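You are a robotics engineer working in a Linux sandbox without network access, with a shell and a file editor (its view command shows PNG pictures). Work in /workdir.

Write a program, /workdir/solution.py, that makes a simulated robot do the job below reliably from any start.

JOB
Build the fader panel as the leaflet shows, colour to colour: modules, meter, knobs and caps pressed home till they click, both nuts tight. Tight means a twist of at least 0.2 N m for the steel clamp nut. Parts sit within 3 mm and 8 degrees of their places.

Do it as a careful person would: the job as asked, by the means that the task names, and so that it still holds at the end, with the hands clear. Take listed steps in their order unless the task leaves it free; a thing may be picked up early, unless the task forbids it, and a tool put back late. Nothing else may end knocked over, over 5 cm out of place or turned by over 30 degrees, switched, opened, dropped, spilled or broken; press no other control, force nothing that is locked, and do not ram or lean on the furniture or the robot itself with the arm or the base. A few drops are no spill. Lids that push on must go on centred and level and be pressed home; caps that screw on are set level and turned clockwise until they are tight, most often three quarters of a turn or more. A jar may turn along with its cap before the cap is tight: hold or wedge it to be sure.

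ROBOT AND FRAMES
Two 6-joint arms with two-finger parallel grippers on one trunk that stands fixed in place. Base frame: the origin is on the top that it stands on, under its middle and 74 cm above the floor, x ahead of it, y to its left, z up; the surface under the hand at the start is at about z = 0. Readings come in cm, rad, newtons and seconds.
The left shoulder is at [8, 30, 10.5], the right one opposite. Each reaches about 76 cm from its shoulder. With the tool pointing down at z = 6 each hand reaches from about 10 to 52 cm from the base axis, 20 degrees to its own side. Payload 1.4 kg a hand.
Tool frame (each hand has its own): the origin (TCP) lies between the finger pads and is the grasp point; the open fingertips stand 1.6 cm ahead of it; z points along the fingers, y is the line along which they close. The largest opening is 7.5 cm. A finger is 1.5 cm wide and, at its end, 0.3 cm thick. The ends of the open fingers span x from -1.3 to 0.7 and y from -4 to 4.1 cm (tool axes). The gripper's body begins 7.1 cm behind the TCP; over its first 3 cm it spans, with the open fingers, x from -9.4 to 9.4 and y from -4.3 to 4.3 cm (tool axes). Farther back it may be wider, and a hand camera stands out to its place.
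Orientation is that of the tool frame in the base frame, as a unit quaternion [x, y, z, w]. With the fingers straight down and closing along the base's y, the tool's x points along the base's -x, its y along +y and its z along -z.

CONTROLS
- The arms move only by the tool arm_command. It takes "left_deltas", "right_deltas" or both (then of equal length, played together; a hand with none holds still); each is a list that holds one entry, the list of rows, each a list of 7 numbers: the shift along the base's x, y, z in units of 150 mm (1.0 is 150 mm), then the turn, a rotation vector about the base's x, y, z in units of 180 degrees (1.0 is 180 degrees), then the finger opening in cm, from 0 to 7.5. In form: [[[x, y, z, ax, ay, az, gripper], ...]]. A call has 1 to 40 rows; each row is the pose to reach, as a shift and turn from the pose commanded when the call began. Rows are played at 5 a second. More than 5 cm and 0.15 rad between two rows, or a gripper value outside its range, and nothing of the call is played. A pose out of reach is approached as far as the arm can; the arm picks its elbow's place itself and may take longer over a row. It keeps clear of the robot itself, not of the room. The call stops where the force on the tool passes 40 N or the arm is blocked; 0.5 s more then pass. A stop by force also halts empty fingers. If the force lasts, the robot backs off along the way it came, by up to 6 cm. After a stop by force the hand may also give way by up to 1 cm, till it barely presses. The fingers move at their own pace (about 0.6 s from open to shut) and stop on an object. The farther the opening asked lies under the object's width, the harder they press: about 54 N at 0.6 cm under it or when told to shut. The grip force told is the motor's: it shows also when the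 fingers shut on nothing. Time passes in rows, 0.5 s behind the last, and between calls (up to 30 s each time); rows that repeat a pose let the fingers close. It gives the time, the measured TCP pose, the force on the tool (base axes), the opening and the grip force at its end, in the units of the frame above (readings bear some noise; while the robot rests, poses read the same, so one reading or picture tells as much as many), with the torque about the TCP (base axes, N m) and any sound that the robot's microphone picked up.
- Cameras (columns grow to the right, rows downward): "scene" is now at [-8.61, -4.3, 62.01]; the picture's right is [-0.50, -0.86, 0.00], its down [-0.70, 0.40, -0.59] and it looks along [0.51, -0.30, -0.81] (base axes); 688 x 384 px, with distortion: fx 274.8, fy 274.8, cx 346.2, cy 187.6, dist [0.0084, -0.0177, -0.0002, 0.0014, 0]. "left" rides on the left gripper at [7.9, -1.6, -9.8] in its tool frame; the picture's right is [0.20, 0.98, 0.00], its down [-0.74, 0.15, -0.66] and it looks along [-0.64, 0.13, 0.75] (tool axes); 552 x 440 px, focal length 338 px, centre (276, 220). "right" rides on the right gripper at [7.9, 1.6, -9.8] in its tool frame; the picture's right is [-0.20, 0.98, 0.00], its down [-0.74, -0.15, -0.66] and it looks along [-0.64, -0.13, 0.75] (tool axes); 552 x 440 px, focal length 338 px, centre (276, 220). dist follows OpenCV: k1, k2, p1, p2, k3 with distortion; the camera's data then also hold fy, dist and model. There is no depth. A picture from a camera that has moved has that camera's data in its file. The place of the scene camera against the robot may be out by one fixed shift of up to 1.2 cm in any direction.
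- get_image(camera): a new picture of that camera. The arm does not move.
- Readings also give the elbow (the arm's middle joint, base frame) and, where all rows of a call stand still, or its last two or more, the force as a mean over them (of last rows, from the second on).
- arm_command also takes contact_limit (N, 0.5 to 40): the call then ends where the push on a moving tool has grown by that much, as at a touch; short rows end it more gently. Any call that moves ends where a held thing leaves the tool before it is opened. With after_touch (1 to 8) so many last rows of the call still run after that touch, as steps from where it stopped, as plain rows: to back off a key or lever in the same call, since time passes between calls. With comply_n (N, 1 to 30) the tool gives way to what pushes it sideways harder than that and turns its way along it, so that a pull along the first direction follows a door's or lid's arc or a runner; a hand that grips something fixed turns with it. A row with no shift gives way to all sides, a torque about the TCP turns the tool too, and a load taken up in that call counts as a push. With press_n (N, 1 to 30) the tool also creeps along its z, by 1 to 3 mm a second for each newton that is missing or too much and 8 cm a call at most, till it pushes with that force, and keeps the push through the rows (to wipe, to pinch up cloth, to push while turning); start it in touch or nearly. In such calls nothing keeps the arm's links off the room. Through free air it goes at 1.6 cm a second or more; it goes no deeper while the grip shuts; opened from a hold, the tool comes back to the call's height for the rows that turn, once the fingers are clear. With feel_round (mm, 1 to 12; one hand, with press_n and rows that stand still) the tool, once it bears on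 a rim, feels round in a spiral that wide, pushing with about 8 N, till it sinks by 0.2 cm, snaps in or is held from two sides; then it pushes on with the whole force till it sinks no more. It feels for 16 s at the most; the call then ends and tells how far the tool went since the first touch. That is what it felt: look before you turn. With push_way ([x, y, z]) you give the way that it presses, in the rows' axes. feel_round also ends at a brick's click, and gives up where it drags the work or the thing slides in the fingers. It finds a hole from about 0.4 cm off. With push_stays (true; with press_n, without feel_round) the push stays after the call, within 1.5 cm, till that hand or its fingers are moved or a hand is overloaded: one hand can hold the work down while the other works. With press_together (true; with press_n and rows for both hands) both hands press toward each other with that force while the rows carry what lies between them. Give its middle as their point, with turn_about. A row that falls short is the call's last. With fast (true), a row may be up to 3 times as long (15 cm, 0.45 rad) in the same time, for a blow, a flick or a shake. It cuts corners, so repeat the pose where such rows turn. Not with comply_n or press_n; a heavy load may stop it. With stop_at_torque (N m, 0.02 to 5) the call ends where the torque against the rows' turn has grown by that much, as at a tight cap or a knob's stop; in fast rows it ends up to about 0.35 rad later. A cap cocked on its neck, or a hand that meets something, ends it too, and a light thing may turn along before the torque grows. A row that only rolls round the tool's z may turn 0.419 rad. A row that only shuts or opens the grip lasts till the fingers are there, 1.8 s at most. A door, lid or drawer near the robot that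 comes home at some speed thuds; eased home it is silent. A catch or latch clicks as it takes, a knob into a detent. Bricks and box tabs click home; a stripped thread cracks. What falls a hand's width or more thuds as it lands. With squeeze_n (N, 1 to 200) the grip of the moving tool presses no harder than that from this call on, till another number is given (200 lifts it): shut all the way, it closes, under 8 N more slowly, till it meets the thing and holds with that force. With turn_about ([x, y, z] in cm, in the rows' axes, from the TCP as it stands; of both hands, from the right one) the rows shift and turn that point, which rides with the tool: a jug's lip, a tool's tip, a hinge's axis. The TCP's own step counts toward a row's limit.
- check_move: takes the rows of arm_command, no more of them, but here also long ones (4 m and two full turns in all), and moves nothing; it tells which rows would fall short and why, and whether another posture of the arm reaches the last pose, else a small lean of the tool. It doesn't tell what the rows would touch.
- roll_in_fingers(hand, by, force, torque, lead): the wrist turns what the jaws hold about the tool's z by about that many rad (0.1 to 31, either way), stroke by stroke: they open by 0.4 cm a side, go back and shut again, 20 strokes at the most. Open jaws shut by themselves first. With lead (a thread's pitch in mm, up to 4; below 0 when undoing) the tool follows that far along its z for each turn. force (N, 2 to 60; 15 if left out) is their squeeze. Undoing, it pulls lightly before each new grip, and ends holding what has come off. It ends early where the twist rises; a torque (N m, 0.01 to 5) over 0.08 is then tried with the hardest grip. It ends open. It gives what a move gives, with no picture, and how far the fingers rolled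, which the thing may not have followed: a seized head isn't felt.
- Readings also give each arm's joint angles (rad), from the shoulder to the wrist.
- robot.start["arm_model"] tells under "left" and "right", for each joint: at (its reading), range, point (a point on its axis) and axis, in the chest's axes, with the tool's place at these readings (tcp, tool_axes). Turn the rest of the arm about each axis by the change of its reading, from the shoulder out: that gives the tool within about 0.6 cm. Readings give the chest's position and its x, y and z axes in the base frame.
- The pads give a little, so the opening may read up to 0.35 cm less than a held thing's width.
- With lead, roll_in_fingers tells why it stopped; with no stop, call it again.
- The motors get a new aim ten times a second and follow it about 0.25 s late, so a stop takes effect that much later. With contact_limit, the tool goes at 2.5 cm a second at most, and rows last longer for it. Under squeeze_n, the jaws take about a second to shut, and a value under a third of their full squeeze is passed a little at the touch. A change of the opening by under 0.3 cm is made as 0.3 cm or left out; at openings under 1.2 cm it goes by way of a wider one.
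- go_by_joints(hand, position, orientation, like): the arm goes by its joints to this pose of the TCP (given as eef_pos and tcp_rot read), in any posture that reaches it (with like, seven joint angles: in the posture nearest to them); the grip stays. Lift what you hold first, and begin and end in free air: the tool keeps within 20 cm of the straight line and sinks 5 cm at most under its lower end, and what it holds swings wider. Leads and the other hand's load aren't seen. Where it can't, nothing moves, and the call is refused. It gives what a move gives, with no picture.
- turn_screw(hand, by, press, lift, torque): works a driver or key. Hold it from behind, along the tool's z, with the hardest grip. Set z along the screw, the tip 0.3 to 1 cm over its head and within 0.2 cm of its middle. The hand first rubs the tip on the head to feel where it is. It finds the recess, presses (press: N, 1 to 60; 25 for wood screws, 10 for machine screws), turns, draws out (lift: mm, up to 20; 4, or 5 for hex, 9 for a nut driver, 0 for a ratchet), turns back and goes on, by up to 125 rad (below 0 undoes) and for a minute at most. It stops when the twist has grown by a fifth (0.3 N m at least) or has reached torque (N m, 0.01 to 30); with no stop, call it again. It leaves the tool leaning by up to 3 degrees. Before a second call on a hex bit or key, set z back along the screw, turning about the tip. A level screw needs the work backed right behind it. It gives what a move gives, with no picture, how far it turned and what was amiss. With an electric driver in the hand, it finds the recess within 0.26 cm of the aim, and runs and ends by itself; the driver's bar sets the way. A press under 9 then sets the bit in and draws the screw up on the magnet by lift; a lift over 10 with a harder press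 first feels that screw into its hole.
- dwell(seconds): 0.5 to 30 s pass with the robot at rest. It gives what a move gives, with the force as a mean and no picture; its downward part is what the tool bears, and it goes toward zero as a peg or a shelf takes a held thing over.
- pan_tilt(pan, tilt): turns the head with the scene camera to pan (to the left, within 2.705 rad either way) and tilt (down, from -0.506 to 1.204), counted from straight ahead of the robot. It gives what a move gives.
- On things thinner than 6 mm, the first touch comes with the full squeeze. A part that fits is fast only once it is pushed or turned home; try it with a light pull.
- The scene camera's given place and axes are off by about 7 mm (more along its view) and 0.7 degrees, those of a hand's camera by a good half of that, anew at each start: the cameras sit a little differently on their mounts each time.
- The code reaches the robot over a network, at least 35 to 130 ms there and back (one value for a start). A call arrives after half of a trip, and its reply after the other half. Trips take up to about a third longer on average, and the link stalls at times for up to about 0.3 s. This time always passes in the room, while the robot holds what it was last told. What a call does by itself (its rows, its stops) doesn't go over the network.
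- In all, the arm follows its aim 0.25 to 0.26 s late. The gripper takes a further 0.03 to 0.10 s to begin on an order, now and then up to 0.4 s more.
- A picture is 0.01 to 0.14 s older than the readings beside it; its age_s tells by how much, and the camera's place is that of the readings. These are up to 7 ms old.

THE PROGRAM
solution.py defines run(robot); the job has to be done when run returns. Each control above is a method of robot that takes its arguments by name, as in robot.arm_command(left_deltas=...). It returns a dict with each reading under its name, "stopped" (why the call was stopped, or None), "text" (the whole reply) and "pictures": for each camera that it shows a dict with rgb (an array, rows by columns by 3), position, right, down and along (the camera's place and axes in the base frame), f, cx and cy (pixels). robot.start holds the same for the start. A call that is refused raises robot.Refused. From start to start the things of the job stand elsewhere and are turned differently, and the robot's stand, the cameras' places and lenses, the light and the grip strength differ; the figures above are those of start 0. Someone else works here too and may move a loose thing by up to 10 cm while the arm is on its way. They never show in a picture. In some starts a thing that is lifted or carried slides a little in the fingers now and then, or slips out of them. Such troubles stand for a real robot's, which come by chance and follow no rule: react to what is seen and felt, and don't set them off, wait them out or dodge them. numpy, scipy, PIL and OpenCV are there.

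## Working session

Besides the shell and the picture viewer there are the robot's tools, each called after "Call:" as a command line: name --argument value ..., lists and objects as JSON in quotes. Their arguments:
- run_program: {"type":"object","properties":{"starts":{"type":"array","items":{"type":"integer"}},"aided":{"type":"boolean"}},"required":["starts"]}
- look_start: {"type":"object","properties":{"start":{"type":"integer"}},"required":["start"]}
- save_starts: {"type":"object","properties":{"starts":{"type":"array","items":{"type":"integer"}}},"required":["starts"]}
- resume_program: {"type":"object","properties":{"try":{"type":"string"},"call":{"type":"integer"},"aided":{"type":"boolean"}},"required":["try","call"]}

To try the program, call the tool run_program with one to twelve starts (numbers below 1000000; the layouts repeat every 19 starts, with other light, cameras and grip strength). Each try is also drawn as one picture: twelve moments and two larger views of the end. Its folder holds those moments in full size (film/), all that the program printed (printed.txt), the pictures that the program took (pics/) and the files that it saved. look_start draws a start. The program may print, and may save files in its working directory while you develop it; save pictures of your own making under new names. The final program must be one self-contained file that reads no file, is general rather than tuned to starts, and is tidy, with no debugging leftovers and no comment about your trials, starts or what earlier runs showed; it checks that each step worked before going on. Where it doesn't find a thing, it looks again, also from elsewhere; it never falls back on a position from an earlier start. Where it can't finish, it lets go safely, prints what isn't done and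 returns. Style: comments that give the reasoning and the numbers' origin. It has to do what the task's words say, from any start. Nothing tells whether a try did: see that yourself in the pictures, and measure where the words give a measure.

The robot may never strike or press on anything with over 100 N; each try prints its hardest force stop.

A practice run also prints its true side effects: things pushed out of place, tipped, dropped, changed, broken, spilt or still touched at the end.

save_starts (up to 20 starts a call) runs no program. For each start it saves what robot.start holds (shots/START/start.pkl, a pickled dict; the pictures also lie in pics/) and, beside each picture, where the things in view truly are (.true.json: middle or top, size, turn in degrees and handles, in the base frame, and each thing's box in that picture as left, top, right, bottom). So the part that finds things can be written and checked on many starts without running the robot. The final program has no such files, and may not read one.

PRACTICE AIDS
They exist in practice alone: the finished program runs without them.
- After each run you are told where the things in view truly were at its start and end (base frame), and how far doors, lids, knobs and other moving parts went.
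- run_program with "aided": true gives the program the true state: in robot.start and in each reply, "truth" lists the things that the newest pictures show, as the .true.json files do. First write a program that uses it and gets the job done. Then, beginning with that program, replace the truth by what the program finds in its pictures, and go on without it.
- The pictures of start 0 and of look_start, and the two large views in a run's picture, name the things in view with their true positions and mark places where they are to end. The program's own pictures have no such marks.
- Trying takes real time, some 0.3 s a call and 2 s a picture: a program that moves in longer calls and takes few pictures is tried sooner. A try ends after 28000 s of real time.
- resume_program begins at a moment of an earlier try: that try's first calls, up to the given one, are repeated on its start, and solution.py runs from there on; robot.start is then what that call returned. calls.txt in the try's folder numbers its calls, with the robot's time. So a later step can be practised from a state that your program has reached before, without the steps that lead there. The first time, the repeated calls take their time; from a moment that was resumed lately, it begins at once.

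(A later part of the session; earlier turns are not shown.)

```bash
cd /workdir; cat src/c_models.py src/d_arm.py
```

```text
from b_vision import *

# ---------------------------------------------------------------------------
# The things of the job. Sizes are triangulated from hand camera pictures.
# Each frame has its origin in the middle of the thing's underside, z up.
# ---------------------------------------------------------------------------

COLOURS = ("red", "yellow", "blue", "green")  # the bays, from left (+y) to right
MAT = 1.0  # top of the parts board over the table
DECK = 4.37  # top of the console over the table
BAY_FLOOR = 1.95
MODULE_SEAT = 2.055  # a module hangs by its face plate, just clear of the floor
BAY_Y = {colour: (1.5 - i) * 4.2 for i, colour in enumerate(COLOURS)}
PLATE = 2.68  # top of a module's face plate
POST_X = {"knob": 5.3, "fader cap": -2.59, "keycap": -6.72}
STUD_X, STUD_Y, STUD_TOP = 8.3, 9.7, 7.0
METER_X, METER_Y = -2.0, -13.3


def console_shape():
    """Origin on the table under the middle of the four bays; the studs are towards +x."""
    s = Shape(0.5)
    s.box(-10.19, 10.19, -17.19, 11.19, MAT, DECK)
    s.solids = [box_solid((x0, -17.19, MAT), (x1, 11.19, DECK)) for x0, x1 in ((-10.19, -7.57), (7.57, 10.19))]
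    walls = [11.19]
    for colour, y in BAY_Y.items():
        s.pocket(-7.57, 7.57, y - 1.87, y + 1.87, DECK)
        s.patch(-1.02, 5.02, y - 0.42, y + 0.42, BAY_FLOOR, "yellow", weight=0.5)
        s.patch(-9.97, -8.85, y - 1.71, y + 1.71, DECK, colour)
        walls += [y + 1.87, y - 1.87]
    walls.append(-17.19)
    s.solids += [box_solid((-10.19, a, MAT), (10.19, b, DECK)) for a, b in zip(walls[1::2], walls[::2])]
    s.pocket(METER_X - 3.37, METER_X + 3.37, METER_Y - 2.37, METER_Y + 2.37, DECK)
    for side in (1, -1):
        s.shaft(STUD_X, side * STUD_Y, DECK, STUD_TOP - 0.1, 0.295, weight=0.5)
    return s


def module_shape(colour):
    s = Shape(0.4)
    s.box(-8.58, 8.58, -2.035, 2.035, PLATE - 0.31, PLATE, colour="light", edges="tb")
    s.box(-7.45, 7.45, -1.78, 1.78, 0, PLATE - 0.31, edges="sb", weight=0.5)
    s.box(0.65, 2.56, -1.27, 1.27, PLATE, 4.11, colour=colour)
    x = POST_X["fader cap"]
    s.patch(x - 2.57, x + 2.57, -0.16, 0.16, PLATE, "dark")
    s.step = 0.25
    s.box(x - 0.7, x + 0.7, -0.405, 0.405, PLATE, 2.73, colour="dark", edges="tb")
    s.box(x - 0.375, x + 0.375, -0.145, 0.145, 2.73, 3.57, edges="t", weight=0.3)
    x = POST_X["keycap"]
    s.box(x - 0.712, x + 0.712, -0.712, 0.712, PLATE, 2.73, colour="dark", edges="tb")
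    s.box(x - 0.241, x + 0.241, -0.241, 0.241, 2.73, 3.425, colour=colour, edges="ts")
    x = POST_X["knob"]
    s.ring(x, 0, 2.87, 0.56, weight=0.5)
    s.shaft(x, 0, 2.87, 3.7, 0.295, weight=0.3)
    return s


def meter_shape(colour=None):
    s = Shape(0.4)
    s.box(-3.6, 3.6, -2.58, 2.58, 1.91, 3.49, round_by=0.19)
    s.box(-3.26, 3.26, -2.26, 2.26, 0, 1.91, edges="sb")
    s.patch(-0.9, 2.89, -2.207, 2.207, 3.49, "light")
    s.step = 0.2
    s.disc(-2.1, 0, 3.49, 0.36, "light")
    return s


def bar_shape(colour=None):
    s = Shape(0.5)
    s.box(-1.0, 1.0, -10.79, 10.79, 0, 0.88)
    s.step = 0.2
    for side in (1, -1):
        s.disc(0, side * STUD_Y, 0.88, 0.34, "dark")
    return s


def gripper_solids(opening):
    """What the hand camera sees of fingers and gripper, in the tool's frame."""
    tip = [(0.78, -0.08, 1.45), (0.78, 0.3, 1.45), (-0.55, -0.08, 1.4), (-0.55, 0.3, 1.4)]
    knee = [(0.78, 0.76, -1.38), (0.78, 0.05, -1.38), (-2.9, 0.05, -1.38), (-1, 0.76, -1.38)]
    base = [(0.78, 2.45, -5), (0.78, 2.45, -7), (0.78, 0.25, -7), (-7, 0.25, -6), (-7, 0.25, -7), (-3, 2.45, -7)]
    solids = [box_solid((-5, -7, -9), (0.85, 7, -6.4))]
    for side in (1, -1):
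        solids += [Solid((np.array(part) + (0, opening / 2, 0)) * (1, side, 1)) for part in (tip + knee, knee + base)]
    return solids


def finger_shape(hand, opening):
    """The edges of the fingers that the hand camera sees clearly; it sits off to one side."""
    s = Shape(0.25)
    near = 1 if hand == "right" else -1
    for side in (1, -1):
        out = side * EY

        def edge(a, b, face1, face2):
            a, b = ((np.array(p) + (0, opening / 2, 0)) * (1, side, 1) for p in (a, b))
            s.line(a, b, unit(face1), unit(face2))

        edge((0.73, 0.277, 1.4), (0.73, 0.735, -1.38), EX, out + 0.2 * EZ - 0.4 * EX)
        edge((0.73, 0.735, -1.38), (0.73, 2.3, -5.09), EX, out + 0.5 * EZ - 0.4 * EX)
        if side != near or opening > 4:
            edge((-0.54, -0.056, 1.4), (-5.2, 0.23, -4), -out, EZ - EX)
            edge((0.73, -0.056, 1.4), (-0.54, -0.056, 1.4), -out, EZ)
        elif opening < 2.2:
            edge((0.73, -0.056, 1.4), (0.73, 0.28, -5.2), EX, -out)
    return s


def knob_shape(colour):
    s = Shape(0.2)
    s.shaft(0, 0, 0.88, 1.55, 0.793, colour)
    s.shaft(0, 0, 0.02, 0.88, 0.79)
    s.ring(0, 0, 1.55, 0.793, outline=colour)
    s.ring(0, 0, 0.02, 0.79, up=-EZ)
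    s.disc(0, 0, 0, 0.31, None, up=-EZ, weight=0.2)
    point, along, out = s.round_points(0, 0, 0.88, 0.793)
    s.add(point, along, out, out, EZ, crease=colour, weight=3)
    return s


def fader_shape(colour):
    s = Shape(0.2)
    s.box(-1.191, 1.191, -0.684, 0.684, 0.01, 1.28, colour=colour)
    s.patch(-0.1, 0.1, -0.656, 0.656, 1.32, "light")
    return s


def key_shape(colour):
    s = Shape(0.2)
    s.box(-0.931, 0.931, -0.931, 0.931, 0.02, 1.065, colour=colour)
    s.patch(-0.559, 0.559, -0.559, 0.559, 1.115, "light")
    return s


def nut_shape(colour=None):
    """A knurled head on a collar. Its faces mirror the room, but the chamfer is lighter than both."""
    s = Shape(0.22)
    s.shaft(0, 0, 0.36, 1.146, 1.27, weight=0.5)
    s.shaft(0, 0, 0, 0.36, 0.75, weight=0.3)
    s.solids.append(Solid(s.solids[0].corners * (0.95, 0.95, 1) + 0.154 * EZ))
    s.ring(0, 0, 1.3, 1.22, weight=2, crease="dark")
    point, along, out = s.round_points(0, 0, 1.146, 1.255)
    s.add(point, along, out, out, -EZ, crease="dark", weight=2)
    s.ring(0, 0, 0.36, 1.255, up=-EZ, weight=0.5)
    s.ring(0, 0, 0, 0.75, up=-EZ, weight=0.5)
    s.disc(0, 0, 1.3, 0.318, None)
    s.disc(0, 0, 0, 0.318, None, up=-EZ)
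    return s


class Kind:
    """A sort of part.

    mark    its point that is easy to spot in a picture
    turns   in how many ways, round its z, it is the same; round ones get 24
    rests   its other ways of lying on a level, as turns from upright
    grips   (middle, closing direction, width) for the fingers
    bite    how far past that middle the fingertips may go
    seat    its height over the table when it is home
    brim    the height at which it meets its recess or post
    """

    def __init__(self, name, shape_of, mark, turns, rests, grips, bite, seat, brim):
        self.name, self.mark, self.turns = name, np.array(mark, float), turns
        self.shapes = {colour: shape_of(colour) for colour in COLOURS + (None,)}
        self.corners = np.concatenate([s.corners for s in self.shapes[None].solids])
        self.middle = (self.corners.min(axis=0) + self.corners.max(axis=0)) / 2
        self.small = bool(np.ptp(self.corners, axis=0).max() < 3)
        self.limit = 0.55 if self.small else 0.4  # of the doubt with which it is still taken for found
        self.rests = [np.eye(3)] + [rotation(v) for v in rests]
        self.grips = [(np.array(p, float), axis, width) for p, axis, width in grips]
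        self.bite, self.seat, self.brim = bite, seat, brim
        # Points all over it, for tests of clearance.
        points = np.r_[self.corners, self.shapes[None].point]
        self.points = points[np.unique(np.rint(points / 0.9), axis=0, return_index=True)[1]]
        self.spins = np.array([turn(2 * np.pi * k / turns * EZ) for k in range(turns)])

    def plain(self, T):
        """Of the like poses of a round part, the one with y level."""
        if self.turns < 24:
            return T
        z = T[:3, 2]
        y = unit(np.cross(EZ, z) if abs(z[2]) < 0.99 else np.cross(z, EX))
        R = np.c_[np.cross(y, z), y, z]
        return pose(apply(T, self.middle) - R @ self.middle, R)


def round_grips(z, width):
    return [((0, 0, z), rotation(k * np.pi / 12 * EZ) @ EY, width) for k in range(12)]


SIDE_X, SIDE_Y, OVER = np.pi / 2 * EX, np.pi / 2 * EY, np.pi * EY
PANEL = MODULE_SEAT + PLATE
MODULE = Kind("module", module_shape, (1.6, 0, 3.7), 1, [1.47 * EX, -1.47 * EX],
              [((1.6, 0, 3.45), EY, 2.55), ((1.6, 0, 3.45), EX, 1.92)], 0.5, MODULE_SEAT, DECK)
METER = Kind("meter", meter_shape, (1.0, 0, 3.49), 1, [], [((0, 0, 2.7), EY, 5.16)], 0.5, 2.52, DECK)
BAR = Kind("clamp bar", bar_shape, (0, STUD_Y, 0.88), 2, [],
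           [((0, y, 0.44), EX, 2.0) for y in (0, 1.5, -1.5)], 0.25, PANEL, STUD_TOP)
NUT = Kind("nut", nut_shape, (0, 0, 1.3), 24, [SIDE_Y],
           round_grips(0.8, 2.52) + [((0, 0, 0.65), EZ, 1.3)], 0.9, PANEL + 0.88, STUD_TOP)
KNOB = Kind("knob", knob_shape, (0, 0, 1.22), 24, [SIDE_Y, OVER],
            round_grips(0.83, 1.6) + [((0, 0, 0.83), EZ, 1.66)], 0.9, 4.98, 5.82)
FADER = Kind("fader cap", fader_shape, (0, 0, 0.65), 2, [SIDE_X, SIDE_Y, OVER],
             [((0, 0, 0.65), axis, width) for axis, width in ((EY, 1.4), (EX, 2.4), (EZ, 1.3))],
             0.9, 4.92, 5.65)
KEY = Kind("keycap", key_shape, (0, 0, 0.55), 4, [SIDE_Y, OVER],
           [((0, 0, 0.55), axis, width) for axis, width in ((EY, 1.9), (EX, 1.9), (EZ, 1.1))],
           0.9, 4.94, 5.5)
CAPS = (KNOB, FADER, KEY)
CONSOLE = console_shape()

# (kind, colour, x, y in the console's frame), step by step as the leaflet shows them.
STEPS = [[(MODULE, colour, 0, y) for colour, y in BAY_Y.items()],
         [(METER, None, METER_X, METER_Y)],
         [(BAR, None, STUD_X, 0)],
         [(NUT, None, STUD_X, y) for y in (STUD_Y, -STUD_Y)],
         *([(kind, colour, POST_X[kind.name], y) for colour, y in BAY_Y.items()] for kind in CAPS)]
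from c_models import *

# ---------------------------------------------------------------------------
# An arm: where it truly is, and how to get it to a pose in spite of friction.
# ---------------------------------------------------------------------------

OPEN = 7.5
TIP = 1.48  # the fingertips' place along the tool's z, from touching the console


class Chain:
    """The arm's joints, from robot.start["arm_model"]."""

    MOVING = [0, 1, 3, 4, 5, 6]  # the third of the seven readings is a dummy

    def __init__(self, start, hand):
        model = start["arm_model"][hand]
        chest = pose(start["chest position"], np.array(start["chest axes"]).T)
        self.at, self.range = (np.array(model[k])[self.MOVING] for k in ("at", "range"))
        self.points = apply(chest, np.array(model["point"])[self.MOVING])
        self.axes = unit(np.array(model["axis"])[self.MOVING] @ chest[:3, :3].T)
        axes = Rotation.from_matrix(np.array(model["tool_axes"]).T).as_matrix()
        self.tool = chest @ pose(model["tcp"], axes)
        # With these readings the upper arm stands upright and the rest points along +x.
        self.square = np.array([0, 0, np.pi / 2, 0, np.pi / 2, 0])
        tool, axes, points = self.frames(self.square)
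        self.sign = np.sign([axes[0, 2], axes[1, 1], axes[2, 1], axes[3, 1], axes[4, 2], axes[5, 0]])
        self.foot = points[0]
        wrist = np.array([points[4, 0], points[0, 1], points[5, 2]])
        self.wrist_in_tool = apply(inverse(tool), wrist)
        self.tool_axes = tool[:3, :3]
        # The arm's plane as complex numbers: outward + 1j * upward.
        plane = [complex(p[0] - self.foot[0], p[2]) for p in (*points[1:4], wrist)]
        self.shoulder, self.links = plane[0], np.diff(plane)

    def frames(self, q):
        """The tool's pose, and each joint's axis and a point on it."""
        R, t = np.eye(3), np.zeros(3)
        axes, points = np.empty((6, 3)), np.empty((6, 3))
        for j, angle in enumerate(np.asarray(q) - self.at):
            axes[j], points[j] = R @ self.axes[j], R @ self.points[j] + t
            R = R @ rotation(self.axes[j] * angle)
            t = points[j] - R @ self.points[j]
        return pose(t, R) @ self.tool, axes, points

    def forward(self, q):
        return self.frames(q)[0]

    def jacobian(self, q, point=None):
        """Shift of a point (the TCP if none is given) and turn, per rad of each joint."""
        T, axes, points = self.frames(q)
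        return np.r_[np.cross(axes, (T[:3, 3] if point is None else point) - points).T, axes.T]

    def solve(self, T):
        """Joint angles (elbow up) for a tool pose or an array of them; NaN where the arm is too short."""
        x, y, z = np.moveaxis(T[..., :3, :3] @ self.wrist_in_tool + T[..., :3, 3] - self.foot * (1, 1, 0), -1, 0)
        heading = np.arctan2(y, x)
        R = np.moveaxis(T[..., :3, :3] @ self.tool_axes.T, (-2, -1), (0, 1))
        out = np.cos(heading) * R[0] + np.sin(heading) * R[1]
        across = np.cos(heading) * R[1] - np.sin(heading) * R[0]
        pitch = np.arctan2(-R[2, 0], out[0])
        swing = np.arcsin(np.clip(across[0], -1, 1))
        roll = np.arctan2(-across[2], across[1])
        upper, fore, hand = self.links
        span = np.hypot(x, y) + 1j * z - self.shoulder - hand * np.exp(-1j * pitch)
        bend = (abs(span) ** 2 - abs(upper) ** 2 - abs(fore) ** 2) / (2 * abs(upper) * abs(fore))
        elbow = np.arccos(np.clip(bend, -1, 1)) + np.angle(fore / upper)
        lift = np.angle((upper + fore * np.exp(-1j * elbow)) / span)
        angles = np.stack([heading, lift, elbow, wrap(pitch - lift - elbow), swing, roll], axis=-1)
        return np.where(np.abs(bend)[..., None] < 1, self.square + self.sign * angles, np.nan)

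    def leeway(self, q):
        """How near (rad) the joints come to their ends; below 0 where they can't get there."""
        return np.nan_to_num(np.minimum(q - self.range[:, 0], self.range[:, 1] - q).min(axis=-1), nan=-1)

    def within(self, q, margin):
        return np.clip(q, self.range[:, 0] + margin, self.range[:, 1] - margin)

    def weight_torque(self, q):
        """Rough torque (N m) of the arm's own weight on each joint; it only scales the sag."""
        T, axes, p = self.frames(q)
        centres = np.array([(p[1] + p[2]) / 2, (p[2] + p[3]) / 2, p[3], p[4], apply(T, -11 * EZ)])
        weights = np.triu(np.tile([13.7, 9.8, 4.4, 3.9, 8.8], (6, 1)), -1)
        levers = weights @ centres - weights.sum(1)[:, None] * p
        return (axes[:, 1] * levers[:, 0] - axes[:, 0] * levers[:, 1]) / 100


class Calibration:
    """What lies between the joint readings and the true poses of tool and camera.

    A state is (readings, the side of its backlash that each joint is on).
    """

    ZERO, FOOT, SAG, LASH, MOUNT = (slice(k, k + 6) for k in range(0, 30, 6))
    # Usual values and their spread. The task gives 2 to 6 degrees for the tool and about
    # 4 mm for the camera; sag (rad per N m) and backlash are from pictures of the console.
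    USUAL = np.r_[np.zeros(12), np.array([0, 0, 0, 0.4, 0.7, 0]) * DEG,
                  np.array([0.15, 0.04, 0.02, 0.05, 0.08, 0.09]) * DEG, np.zeros(6)]
    SPREAD = np.r_[np.array([1.5, 1.5, 1.5, 2.5, 2.5, 2.5]) * DEG, 1.3, 1.3, 0.6, np.array([0.25, 0.25, 0.8]) * DEG,
                   np.array([0.001, 0.05, 0.08, 0.3, 0.3, 0.1]) * DEG, np.full(6, 0.05 * DEG),
                   np.full(3, 0.3), np.full(3, 0.3 * DEG)]
    # The right camera in its tool frame; the left one is its mirror image.
    RIGHT_MOUNT = small_pose(np.array([7.87, 1.623, -9.853, -0.5154, -0.6319, 1.6895]))

    def __init__(self, chain, hand):
        self.chain = chain
        self.design = self.RIGHT_MOUNT
        if hand == "left":
            self.design = np.diag([1, -1, 1, 1]) @ self.design @ np.diag([-1, 1, 1, 1])
        self.value, self.covariance = self.USUAL.copy(), np.diag(self.SPREAD ** 2)
        self.sightings = []
        self.drift = np.eye(4)  # what the last picture showed beyond the model; it holds only near there

    @property
    def mount(self):
        return self.design @ small_pose(self.value[self.MOUNT])

    def slack(self, q, side):
        """True joint angles less their readings."""
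        v = self.value
        return v[self.ZERO] + v[self.SAG] * self.chain.weight_torque(q) - v[self.LASH] * side

    @property
    def base(self):
        return self.drift @ small_pose(self.value[self.FOOT])

    def tool(self, q, side=0.0):
        return self.base @ self.chain.forward(q + self.slack(q, side))

    def rough_readings(self, poses):
        """The joint readings for many poses at once, the sag left out."""
        return self.chain.solve(inverse(self.base) @ poses) - self.value[self.ZERO]

    def readings(self, T):
        """The joint readings with which the tool truly is at T, or None."""
        q = self.rough_readings(T)
        return None if np.isnan(q[0]) else q - self.value[self.SAG] * self.chain.weight_torque(q)

    def expect(self, state, place):
        """A thing's pose in the camera, its change with each parameter, and its scatter.

        A state of None stands for a thing that is at that place in the tool's frame.
        """
        if state is None:
            J = np.c_[np.zeros((6, 24)), -np.eye(6)]
            return inverse(self.mount) @ place, J, spread(inverse(self.mount), 0.06, 0.25 * DEG)
        q, side = state
        back = inverse(self.tool(q, side) @ self.mount)
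        joints = -adjoint(back @ self.base) @ self.chain.jacobian(q + self.slack(q, side), np.zeros(3))
        J = np.c_[joints, -adjoint(back), joints * self.chain.weight_torque(q), -joints * side, -np.eye(6)]
        # The readings come in steps of 0.1 degrees.
        scatter = joints @ joints.T * (0.06 * DEG) ** 2 + spread(np.eye(4), 0.02, 0.03 * DEG)
        return back @ place, J, scatter

    def prior(self, state, place):
        T, J, scatter = self.expect(state, place)
        return T, J @ self.covariance @ J.T + scatter

    def learn(self, state, place, fit):
        """Adds a sighting of a thing whose place is known, and solves for all of them anew."""
        self.sightings.append((state, place, fit.T, np.linalg.inv(fit.information + 1e-3 * np.eye(6))))
        del self.sightings[12:-40]
        for _ in range(3 if len(self.sightings) < 8 else 1):
            H, g = np.diag(self.SPREAD ** -2), (self.USUAL - self.value) / self.SPREAD ** 2
            for state, place, seen, blur in self.sightings:
                T, J, scatter = self.expect(state, place)
                miss, W = six_of(seen @ inverse(T)), np.linalg.inv(scatter + blur)
                if seen is not fit.T:
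                    W = W / max(1.0, miss @ W @ miss / 20)
                H, g = H + J.T @ W @ J, g + J.T @ W @ miss
            self.covariance = np.linalg.inv(H)
            self.value = self.value + self.covariance @ g


class Arm:
    """Drives one arm by its joints.

    A joint follows its command (aim) only when that leads it by more than its friction
    allows, so every move is commanded that much farther. The lead that each joint needs,
    backwards and forwards, is learnt from where the moves end.
    """

    DRAG = np.array([0.007, 0.016, 0.012, 0.009, 0.012, 0.009])  # rad, from step responses
    STIFFNESS = np.array([80, 85, 75, 7, 7, 7.0])  # N m per rad, from pressing on the console
    SLIP = 0.0025  # rad: scatter of the place where a joint sticks again
    STEP = np.array([4.6, 0.14])  # a row may go 5 cm and 0.15 rad
    SUBSETS = np.array(list(itertools.product((0, 1), repeat=6)), bool)[1:]

    def __init__(self, robot, hand):
        self.robot, self.hand = robot, hand
        self.chain = Chain(robot.start, hand)
        self.model = Calibration(self.chain, hand)
        self.q, self.side = self.joints_in(robot.start), np.zeros(6)
        self.aim, self.aim_known = self.q.copy(), False
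        self.leads = np.array([-self.DRAG, self.DRAG])
        self.grip, self.parked, self.load = OPEN, False, None
        self.read(robot.start)

    def joints_in(self, reply):
        return np.array(reply[self.hand + "_joint angles"])[Chain.MOVING]

    @property
    def lash(self):
        return np.maximum(self.model.value[Calibration.LASH], 2e-4)

    @property
    def state(self):
        return self.q.copy(), self.side.copy()

    @property
    def here(self):
        """The joint readings that stand for the present pose, backlash taken out."""
        return self.q - self.lash * self.side

    @property
    def tool(self):
        return self.model.tool(self.q, self.side)

    def moved_to(self, q):
        self.side = np.clip(self.side + (q - self.q) / self.lash, -1, 1)
        self.q = q

    def read(self, reply):
        self.reply = reply
        self.moved_to(self.joints_in(reply))
        self.opening = reply[self.hand + "_opening"]
        self.force = np.array(reply.get(self.hand + "_mean force", reply[self.hand + "_wrist_force"]))
        return reply

    def set_aim(self, aim):
        """Commands the joints outright; rows only tell changes, and stops and presses alter the command."""
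        T = self.chain.forward(aim)
        self.read(self.robot.go_by_joints(hand=self.hand, position=T[:3, 3].tolist(),
                                          orientation=Rotation.from_matrix(T[:3, :3]).as_quat().tolist(),
                                          like=np.insert(aim, 2, 0.0).tolist()))
        self.aim, self.aim_known = np.array(aim), not self.reply["stopped"]

    def relax(self):
        """Takes all push off the joints."""
        self.set_aim(self.chain.within(self.q + self.leads.mean(axis=0), 0.01))

    def command(self, aims, free=True, **options):
        """Plays joint commands as rows. free tells that the tool touches nothing at the end."""
        steps, last = [], self.aim
        for aim in aims:
            n, size = 0, 1.0
            while size >= 1:
                n = max(n + 1, int(n * size))
                between = [last + (aim - last) * k / n for k in range(n + 1)]
                poses = [self.chain.forward(q) for q in between]
                size = max((np.linalg.norm(gap(A, B).reshape(2, 3), axis=1) / self.STEP).max()
                           for A, B in zip(poses, poses[1:]))
            steps, last = steps + between[1:], aim
        before = self.q
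        for first in range(0, len(steps), 40):
            part, origin = steps[first:first + 40], self.chain.forward(self.aim)
            rows = [np.r_[gap(origin, self.chain.forward(aim)) / np.repeat([15, np.pi], 3), self.grip].tolist()
                    for aim in part]
            reply = self.robot.arm_command(**{self.hand + "_deltas": [rows]}, **options)
            if not reply["stopped"]:
                for aim in part[:-1]:
                    self.moved_to(np.clip(self.q, aim - self.leads[1], aim - self.leads[0]))
            self.aim = part[-1].copy()
            self.read(reply)
            if reply["stopped"] or "press_n" in options:
                self.aim, self.aim_known = self.q.copy(), False
                return reply
        if free and self.aim_known:
            lead = self.aim - self.q
            for way, sign in enumerate((-1, 1)):
                # A joint that slid shows its lead; one that should have shows that it needs more.
                shown = ((np.abs(self.q - before) > 0.003) & (sign * self.side > 0.5) & (sign * lead > 0)
                         | (sign * (lead - self.leads[way]) > 0))
                change = np.clip(lead - self.leads[way], -0.008, 0.008)
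                self.leads[way] += 0.5 * shown * change
        return reply

    def leading(self, path):
        """The commands with which the joints pass along a path of readings."""
        aims, last, aim = [], self.here, self.q + self.leads.mean(axis=0)
        for q in path:
            moves = np.abs(q - last) > 0.001
            aim = np.where(moves, q + np.where(q > last, self.leads[1] + self.lash, self.leads[0] - self.lash), aim)
            last = np.where(moves, q, last)
            aims.append(aim)
        return aims

    def follow(self, path, **options):
        if not self.aim_known:
            self.relax()
        return self.command(self.leading(path), **options)

    def reaches(self, T, margin=0.05):
        """The readings for a pose, if no joint comes nearer than margin to its end."""
        q = self.model.readings(T)
        return None if q is None or self.chain.leeway(q) < margin else q

    def line(self, goal, step=1.5, origin=None):
        """The readings along the straight line to a pose; None if it leaves the arm's reach."""
        origin = self.tool if origin is None else origin
        way = gap(origin, goal)
        n = int(max(np.linalg.norm(way[:3]) / step, np.linalg.norm(way[3:]) / 0.1)) + 1
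        path = [self.reaches(nudged(origin, way * k / n), 0.015) for k in range(1, n + 1)]
        return None if any(q is None for q in path) else path

    def settle(self, goal, shift=0.1, twist=1.0 * DEG, point=np.zeros(3), tries=6):
        """Small corrections until a point of the tool is near its goal; both bounds may be per axis."""
        q = self.model.readings(goal)
        bounds = np.r_[np.broadcast_to(shift, 3), np.broadcast_to(twist, 3)]
        J = self.chain.jacobian(q, apply(self.chain.forward(q), point)) / bounds[:, None]
        for attempt in range(tries + 1):
            miss = J @ (q - self.here)
            if miss @ miss < 1 or attempt == tries:
                return bool(miss @ miss < 1)
            # Each joint that is moved adds its scatter, so only those move that are worth it.
            best = np.inf
            for joints in self.SUBSETS:
                A = J[:, joints]
                change = np.linalg.solve(A.T @ A + np.eye(joints.sum()) / 0.05 ** 2, A.T @ miss)
                cost = ((miss - A @ change) ** 2).sum() + (A ** 2).sum() * self.SLIP ** 2
                if cost < best and np.abs(change).min() > 0.0011:
                    best, step = cost, np.eye(6)[:, joints] @ change
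            if best == np.inf:
                return True
            self.follow([self.here + step])

    def pushing(self, T, point, force):
        """The command with which a point of the tool, which is at T, pushes with a force (N, base axes)."""
        q = self.model.readings(T)
        torque = self.chain.jacobian(q, apply(self.chain.forward(q), point))[:3].T @ force / 100
        drag = np.clip(torque / self.STIFFNESS, -self.DRAG, self.DRAG)
        return self.chain.within(q + self.leads.mean(axis=0) + drag + torque / self.STIFFNESS, 0.01)

    def set_grip(self, opening, **options):
        self.grip = float(np.clip(opening, 0, OPEN))
        return self.command([self.aim], free=False, **options)

    def picture(self):
        picture = Picture(self.robot.get_image(camera=self.hand)["pictures"][self.hand], self.hand)
        picture.state = self.state
        picture.camera = self.tool @ self.model.mount
        back = inverse(self.model.mount)
        picture.blockers = [solid.moved(back) for solid in gripper_solids(self.opening)]
        return picture
```

```bash
cd /workdir; cat src/e_space.py src/g_grasp.py
```

```text
from d_arm import *

# ---------------------------------------------------------------------------
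# What is in the hand's way, and ways round it.
# ---------------------------------------------------------------------------

BOARD = (-11.6, 20.4, -43.2, 37.2)  # the parts board: x and y bounds in the console's frame


def post_solid(x, y, radius, z0, z1):
    angle = np.arange(8) * np.pi / 4
    return Solid([(x + 1.04 * radius * np.cos(a), y + 1.04 * radius * np.sin(a), z) for a in angle for z in (z0, z1)])


def room_solids(console, base=np.eye(4)):
    """Table, board, leaflet, walls and cloth as the scene camera shows them round the console,
    the last three with a centimetre to spare; then the robot's own mast and feet."""
    lean = 28 * np.tan(20 * DEG)
    room = [box_solid((BOARD[0], BOARD[2], -5), (BOARD[1], BOARD[3], MAT)),
            Solid([(x, y, z) for y in (-26, 20) for x, z in ((22.0, 0), (40, 0), (22.0 + lean, 28), (40, 28))]),
            box_solid((42, -100, 0), (60, 100, 90)), box_solid((-60, 65, 0), (60, 90, 90)),
            box_solid((-12, -80, 0), (14, -49, 7))]
    robot = [post_solid(0, 0, radius, 0, top) for radius, top in ((5.5, 6), (3.8, 11), (2.8, 70))]
    for y in (30, -30):
        robot += [box_solid((2.5, y - 10.2, 0), (9.8, y + 10.2, 0.5)), post_solid(6.2, y, 3.8, 0, 13)]
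    table = box_solid((-100, -150, -9), (150, 150, 0))
    return [table] + [s.moved(console) for s in room] + [s.moved(base) for s in robot]


@functools.lru_cache(maxsize=32)
def hand_points(opening):
    """Points on the hand (tool frame), and how much room to leave round each."""
    fingers = []
    for z in (TIP, 1.0, 0.5, 0.0, -0.7, -1.4, -2.5, -3.7, -5.0, -6.5):
        far = max(-7.0, -0.54 - 0.86 * (TIP - z))
        thick = np.interp(z, (-5.1, -1.4, TIP), (2.4, 0.74, 0.28))
        for share in np.linspace(0, 1, min(6, int((0.73 - far) / 0.7) + 2)):
            x, out = 0.73 + share * (far - 0.73), thick + share * (0.28 - thick)
            fingers += [(x, side * (opening / 2 + y), z) for side in (1, -1) for y in (0, out)]
    # The body's size is given for its first 3 cm; the wrist behind it is off the tool's axis.
    body = [(x, y, -7.1) for x in np.linspace(-9.4, 9.4, 9) for y in np.linspace(-4.3, 4.3, 5)]
    body += [(x, y, -11.5) for x in np.linspace(-9.4, 9.4, 5) for y in (-4.3, 0, 4.3)]
    body += [(x, y, z) for x in (-8.4, -4.4, -0.4) for y in (-4, 0, 4) for z in (-16, -21)]
    return np.array(fingers + body), np.r_[np.zeros(len(fingers)), np.full(len(body), 0.3)]


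class Obstacles:
    """Solids gathered for quick tests of many points."""

    def __init__(self, solids):
        self.solids = list(solids)
        self.low = np.array([s.corners.min(axis=0) for s in self.solids])
        self.high = np.array([s.corners.max(axis=0) for s in self.solids])

    def clearance(self, points, pad=0.0, most=3.0):
        """The least distance of the points from the solids, or most if it is more than that."""
        near = ((self.low < points.max(axis=0) + most) & (self.high > points.min(axis=0) - most)).all(axis=1)
        solids = [s for s, is_near in zip(self.solids, near) if is_near]
        if not solids:
            return most
        planes = np.concatenate([s.planes for s in solids])
        first = np.cumsum([0] + [len(s.planes) for s in solids[:-1]])
        distance = np.maximum.reduceat(planes[:, :3] @ points.T + planes[:, 3:], first)
        return min(most, float((distance - pad).min()))

    def room(self, arm, q, opening, load=np.zeros((0, 3))):
        """The clearance of hand, load (points in the tool's frame), elbow and forearm at these readings."""
        points, pad = hand_points(round(opening, 1))
        joints = apply(arm.model.base, arm.chain.frames(q)[2][2:4])
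        forearm = joints[0] + np.linspace(0, 1, 4)[:, None] * (joints[1] - joints[0])
        return min(self.clearance(apply(arm.model.tool(q), np.r_[points, load]), np.r_[pad, np.zeros(len(load))]),
                   self.clearance(forearm, 4.5, 8.0))

    def admit(self, T, opening, margin):
        """Whether the hand fits in at T, also if it is off sideways by margin."""
        points, pad = hand_points(round(opening, 1))
        points = apply(T, points) + margin * np.array([EX, EY, -EX, -EY])[:, None]
        return self.clearance(points.reshape(-1, 3), np.tile(pad, 4), 0.5) > 0.1


def arm_solids(arm):
    """An arm as boxes, for the other one to keep away from and to know what it hides."""
    joints = arm.chain.frames(arm.q)[2]
    cube = np.array(list(itertools.product((-4, 4), repeat=3)))
    ends = [joints[1], joints[2], joints[3], apply(arm.tool, (-4.4, 0, -14))]
    links = [Solid(np.r_[a + cube, b + cube]) for a, b in zip(ends, ends[1:])]
    return links + [Solid(apply(arm.tool, hand_points(round(arm.opening, 1))[0])[::3])]


def raised(arm, q, height):
    """Readings for the same pose that much higher; where the wrist or the reach ends, as near as may be."""
    T = shifted(arm.model.tool(q), height * EZ)
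    inward = unit((arm.chain.foot - T[:3, 3]) * (1, 1, 0))
    for back in range(12):
        lifted = arm.model.readings(shifted(T, back * inward))
        if lifted is not None:
            return arm.chain.within(lifted, 0.05)
    return q


def plan_way(arm, goal, obstacles, load=np.zeros((0, 3))):
    """A path of readings to the goal (readings): up, across by the joints, and down.

    load holds points of a held thing in the tool's frame. None if no free way is found.
    """

    def room(q):
        return obstacles.room(arm, q, max(arm.opening, arm.grip), load)

    def free(a, b, margin):
        n = int(np.abs(b - a) @ (45, 35, 30, 22, 22, 14) / 2.5) + 1
        order = np.argsort(np.abs(np.arange(n + 1) - n / 2))
        return all(room(a + (b - a) * k / n) >= margin for k in order)

    def steps(q, height):
        return [raised(arm, q, h) for h in np.arange(1.5, height + 0.1, 1.5)]

    start, random = arm.here, np.random.default_rng(0)
    heights = sorted(itertools.product((0, 3, 6, 9, 12), repeat=2), key=sum)
    for margin in (2.0, 1.0, 0.3):
        for up, down in heights:
            rise, fall = [start] + steps(start, up), ([goal] + steps(goal, down))[::-1]
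            if min(room(rise[-1]), room(fall[0])) < margin:
                continue
            # A corner is given twice, so that the lagging arm doesn't cut it.
            ends = rise[2::2] + rise[-1:] * bool(up), fall[:1] * bool(down) + fall
            if free(rise[-1], fall[0], margin):
                return ends[0] + ends[1]
            for _ in range(30 if up == down >= 6 else 0):
                via = (rise[-1] + fall[0]) / 2 + random.normal(size=6) * (0.3, 0.3, 0.3, 0.2, 0.2, 0.6)
                via = arm.chain.within(via, 0.05)
                if free(rise[-1], via, margin) and free(via, fall[0], margin):
                    return ends[0] + [via] + ends[1]
    return None


DOWN = np.diag([-1.0, 1.0, -1.0])  # the tool's axes with the fingers down and the camera looking along +x


def tool_pose(position, yaw=0.0, tilt=0.0):
    """Fingers down, the camera looking towards yaw; a tilt swings the fingertips that way."""
    return pose(position, rotation(yaw * EZ) @ rotation(-tilt * EY) @ DOWN)


def turned(R, count):
    """A rotation, turned about the vertical in count equal steps."""
    return Rotation.from_rotvec(np.outer(np.arange(count) * 2 * np.pi / count, EZ)).as_matrix() @ R
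from f_find import *

# ---------------------------------------------------------------------------
# Which arm takes a part, how, and where it goes next.
# Costs are in rough units of risk: 1 is a noticeably worse grip or posture.
# ---------------------------------------------------------------------------

PITCHES = np.arange(-36, 37, 6) * DEG  # beyond this the gripper's body comes down on the table
RELEASE = 0.9  # how much wider than a part the fingers open to let go of it


class Move:
    """An arm takes a thing from the tool pose pick, coming along down with the fingers that far open."""

    def __init__(self, arm, pick, down, width, opening, cost):
        self.arm, self.pick, self.down, self.width, self.opening, self.cost = arm, pick, down, width, opening, cost
        self.direct = True


def strain(arm, poses, rise):
    """The cost of coming near the joints' ends at these poses or that far above them; infinite beyond reach."""
    leeway = np.minimum(*(arm.chain.leeway(arm.model.rough_readings(T)) for T in (poses, shifted(poses, rise * EZ))))
    return np.where(leeway > 0.045, 6 * np.maximum(0.2 - leeway, 0), np.inf)


def cheapest(costs, most):
    """The indices of the lowest finite costs, in their order."""
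    order = np.argsort(costs, axis=None)[:most]
    return zip(*np.unravel_index(order[np.isfinite(costs.flat[order])], costs.shape))


def righted(R):
    """The way that a part which is let go in this attitude falls: on the face that is lowest."""
    up = R[2]
    return R @ rotation(unit(np.cross(np.eye(3)[np.argmax(np.abs(up))] * np.sign(up), up))
                        * np.arccos(min(1.0, np.abs(up).max())))


class Picks:
    """The tool poses from which the fingers can take a thing as it lies."""

    def __init__(self, thing, obstacles):
        self.thing, self.obstacles, self.fitting = thing, obstacles, {}
        self.own = None if thing.kind.small else Obstacles(thing.solids)
        kind, T = thing.kind, thing.pose
        corners = apply(T, kind.corners)
        pitch, aside, short = (v.ravel() for v in np.meshgrid(PITCHES, (0, 0.35, -0.35), (0, 0.3, 0.7)))
        poses, downs, widths, costs = [], [], [], []
        for point, axis, width in kind.grips:
            middle, closing = apply(T, point), T[:3, :3] @ axis
            if abs(closing[2]) > (0.1 if kind.turns == 24 and axis[2] == 0 else 0.6):
                continue
            for y in (closing, -closing):
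                down = unit(y * y[2] - EZ)
                z = np.outer(np.cos(pitch), down) + np.outer(np.sin(pitch), np.cross(y, down))
                R = np.stack([np.cross(y, z), np.broadcast_to(y, z.shape), z], axis=-1)
                # The fingertips' lower corner stays 0.25 cm above the thing's underside.
                depth = min(kind.bite, ((corners - middle) @ down).max() - 0.25) - short
                bite = (depth - np.maximum(*((x - aside) * -np.sin(pitch) for x in (0.73, -0.54)))) / np.cos(pitch)
                held_at = np.c_[aside, 0 * aside, TIP - bite]
                poses.append(pose(middle - (R @ held_at[..., None])[..., 0], R)[bite > -0.3])
                cost = (2 * np.abs(aside) + 2 * short + 3 * np.maximum(0.3 - bite, 0) + 3 * abs(y[2])
                        + 0.3 * (axis is not kind.grips[0][1] and kind.turns < 4) + 0.3 * abs(point[1]))
                costs.append(cost[bite > -0.3])
                downs += [down] * len(costs[-1])
                widths += [width] * len(costs[-1])
        self.poses, self.costs = np.concatenate(poses or [np.zeros((0, 4, 4))]), np.concatenate(costs or [[]])
        self.downs, self.widths = downs, widths
        self.grabs = inverse(T) @ self.poses  # the tool in the thing's frame

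    def cost_for(self, arm):
        # The last term makes a plan stay the same when it is made anew on the way.
        turn_to = 1 - (np.einsum("nij,ij->n", self.poses[:, :3, :3], arm.tool[:3, :3]) - 1) / 2
        return self.costs + strain(arm, self.poses, 2.0) + 0.25 * np.sqrt(np.abs(turn_to))

    def fit(self, i):
        """(opening, added cost) with which the fingers get round the thing, or None."""
        if i not in self.fitting:
            T, self.fitting[i] = self.poses[i], None
            for spare, margin, cost in ((1.6, 0.4, 0), (1.1, 0.2, 0.4), (0.7, 0.05, 1.2)):
                opening = min(OPEN, self.widths[i] + spare)
                if self.obstacles.admit(T, opening, margin) and (not self.own or self.own.admit(T, opening, 0)):
                    self.fitting[i] = opening, cost
                    break
        return self.fitting[i]

    def move(self, arm, i, cost):
        fit, q = self.fit(i), arm.reaches(self.poses[i], 0.03)
        if fit and q is not None and self.obstacles.room(arm, q, fit[0]) > 0:
            return Move(arm, self.poses[i], self.downs[i], self.widths[i], fit[0], cost + fit[1])
        return None


class Planner:
    def __init__(self, bench, arms):
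        self.bench, self.arms = bench, arms

    def obstacles(self, but=None):
        return Obstacles(self.bench.room + self.bench.solids(but))

    @staticmethod
    def home_costs(arm, kind, grabs, home):
        """For each grab (the tool in the part's frame) and each of the part's like turns: tool pose and cost."""
        places = home @ kind.spins @ grabs[:, None]
        lean = np.arccos(np.clip(-grabs[:, 2, 2], -1, 1))
        cost = np.where(lean < 27 * DEG, (lean / ((28 if kind is NUT else 14) * DEG)) ** 2, np.inf)
        cost = np.repeat(cost[:, None], kind.turns, axis=1)
        some = np.isfinite(cost[:, 0])
        cost[some] += strain(arm, places[some], kind.brim - kind.seat + 0.6)
        if kind is NUT:
            # The first stroke has to start the thread, so it needs room to turn clockwise.
            free = [np.isfinite(np.roll(cost, k, axis=1)) for k in range(1, 13)]
            cost += 0.3 * (12 - np.cumprod(free, axis=0).sum(axis=0))
        return places, cost

    def way_home(self, arm, home):
        """The pose at home in which the held thing is best put in, or None."""
        thing = arm.load.thing
        places, costs = self.home_costs(arm, thing.kind, inverse(arm.load.hold)[None], home)
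        obstacles = self.obstacles()
        for _, k in cheapest(costs, 24):
            if obstacles.admit(shifted(places[0, k], 0.15 * EZ), arm.opening + RELEASE, 0.1):
                return home @ thing.kind.spins[k]
        return None

    def direct(self, picks, home):
        """The best move that takes a thing straight home, or None."""
        kind, best = picks.thing.kind, None
        for arm in self.arms:
            first = picks.cost_for(arm)
            some = np.flatnonzero(np.isfinite(first))
            places, costs = self.home_costs(arm, kind, picks.grabs[some], home)
            costs += first[some, None]
            for i, k in cheapest(costs, 600):
                if best and costs[i, k] >= best.cost:
                    break
                move = picks.fit(some[i]) and picks.move(arm, some[i], costs[i, k])
                if (move and (not best or move.cost < best.cost)
                        and picks.obstacles.admit(places[i, k], move.width + RELEASE, 0.15)):
                    best = move
        return best

    @staticmethod
    def set_down_costs(kind, grabs):
        """For each grab and each pitch of the tool: the cost of letting go of the part like that."""
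        ups = np.array([tool_pose(np.zeros(3), 0, pitch)[2, :3] for pitch in PITCHES])
        tilt = np.arccos(np.clip(grabs[:, 2, :3] @ ups.T, -1, 1))
        # Up to 33 degrees a part falls upright; with more it is only a step on the way.
        askew = np.abs(tilt - np.pi / 2 * np.rint(tilt / (np.pi / 2)))
        return (np.where(askew < 33 * DEG, (askew / (18 * DEG)) ** 2, np.inf) + (PITCHES / (30 * DEG)) ** 2
                + 8 * np.rint(tilt / (np.pi / 2)))

    def spots(self, thing, home, obstacles):
        """Free places on board and table, and the cost of each: they should be handy for the arm nearest home."""
        points = apply(self.bench.console, self.bench.GRID[self.bench.GRID[:, 0] > -22])
        points[:, 2] = self.bench.ground(points)
        level = np.ptp(self.bench.ground(points[:, None] + 2.5 * self.bench.AROUND), axis=1) == 0
        room = np.min([solid.clearance(points + 0.4 * EZ) for solid in obstacles.solids[2:]], axis=0)
        radius = min((np.linalg.norm((points - arm.chain.foot)[:, :2], axis=1) for arm in self.arms),
                     key=lambda r: r[np.argmin(np.linalg.norm(points - home[:3, 3], axis=1))])
        cost = (0.1 * np.maximum(np.abs(radius - 31) - 5, 0) + 0.4 * np.maximum(6 - room, 0)
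                + 0.01 * np.linalg.norm(points - thing.middle, axis=1))
        free = level & (room > 3.5)
        return points[free], cost[free]

    def set_down(self, arm, thing, grab, width, home):
        """(cost, tool pose) for laying a held thing down where it can be taken better; None if there is no place."""
        kind, obstacles = thing.kind, self.obstacles(thing)
        spots, spot_costs = self.spots(thing, home, obstacles)
        pitch_costs = self.set_down_costs(kind, grab[None])[0]
        tools, costs = [], []
        for j, in cheapest(pitch_costs, 3):
            R = turned(tool_pose(np.zeros(3), 0, PITCHES[j])[:3, :3], 18)
            middle = R @ apply(inverse(grab), kind.middle)
            middle[:, 2] = (apply(inverse(grab), kind.corners) @ R[0, 2]).min()
            tools.append(pose(spots[:, None] - middle, R))
            costs.append(pitch_costs[j] + spot_costs[:, None] + strain(arm, tools[-1], 2.0))
        if not costs:
            return None
        # A little chance keeps the candidates from being all alike.
        tools, costs = np.array(tools), np.array(costs)
        others, found, trials = Obstacles(obstacles.solids[2:]), [], 0
        for index in cheapest(costs + np.random.default_rng(0).random(costs.shape), 1500):
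            T = tools[index] @ inverse(grab)
            points = apply(T, kind.points)
            if (np.ptp(self.bench.ground(points)) > 0 or others.clearance(points) < 1.2
                    or not obstacles.admit(shifted(tools[index], 0.1 * EZ), width + RELEASE, 0.5)):
                continue
            R = righted(T[:3, :3])
            lying = Thing(kind, thing.colour, pose(apply(T, kind.middle) - R @ kind.middle, R))
            lying.level = spots[index[1], 2]
            lying.pose = shifted(lying.pose, (lying.level - apply(lying.pose, kind.corners)[:, 2].min()) * EZ)
            onward = self.direct(Picks(lying, obstacles), home) if lying.upright else None
            found.append((costs[index] + (onward.cost if onward else 8 + spot_costs[index[1]]), tools[index]))
            trials += 4 if onward or not lying.upright else 1
            if trials >= 24:
                break
        return min(found, key=lambda f: f[0], default=None)

    def plan(self, thing, home):
        """The best move with a thing: straight home, or else to a place from where it gets there."""
        picks = Picks(thing, self.obstacles(thing))
        best = self.direct(picks, home)
        for arm in self.arms:
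            later = self.set_down_costs(thing.kind, picks.grabs).min(axis=1, initial=np.inf)
            first, tried = picks.cost_for(arm) + 3.5, []  # a second handling has its own risk
            for i, in cheapest(first + later, 400):
                if len(tried) == 3 or best and first[i] + later[i] >= best.cost:
                    break
                if any(np.abs(picks.poses[i, :3, :3] - R).max() < 0.08 for R in tried):
                    continue
                move = picks.fit(i) and picks.move(arm, i, first[i])
                if move:
                    tried.append(move.pick[:3, :3])
                    rest = self.set_down(arm, thing, picks.grabs[i], move.width, home)
                    move.cost, move.direct = move.cost + (rest[0] if rest else np.inf), False
                    if rest and (not best or move.cost < best.cost):
                        best = move
        return best
```

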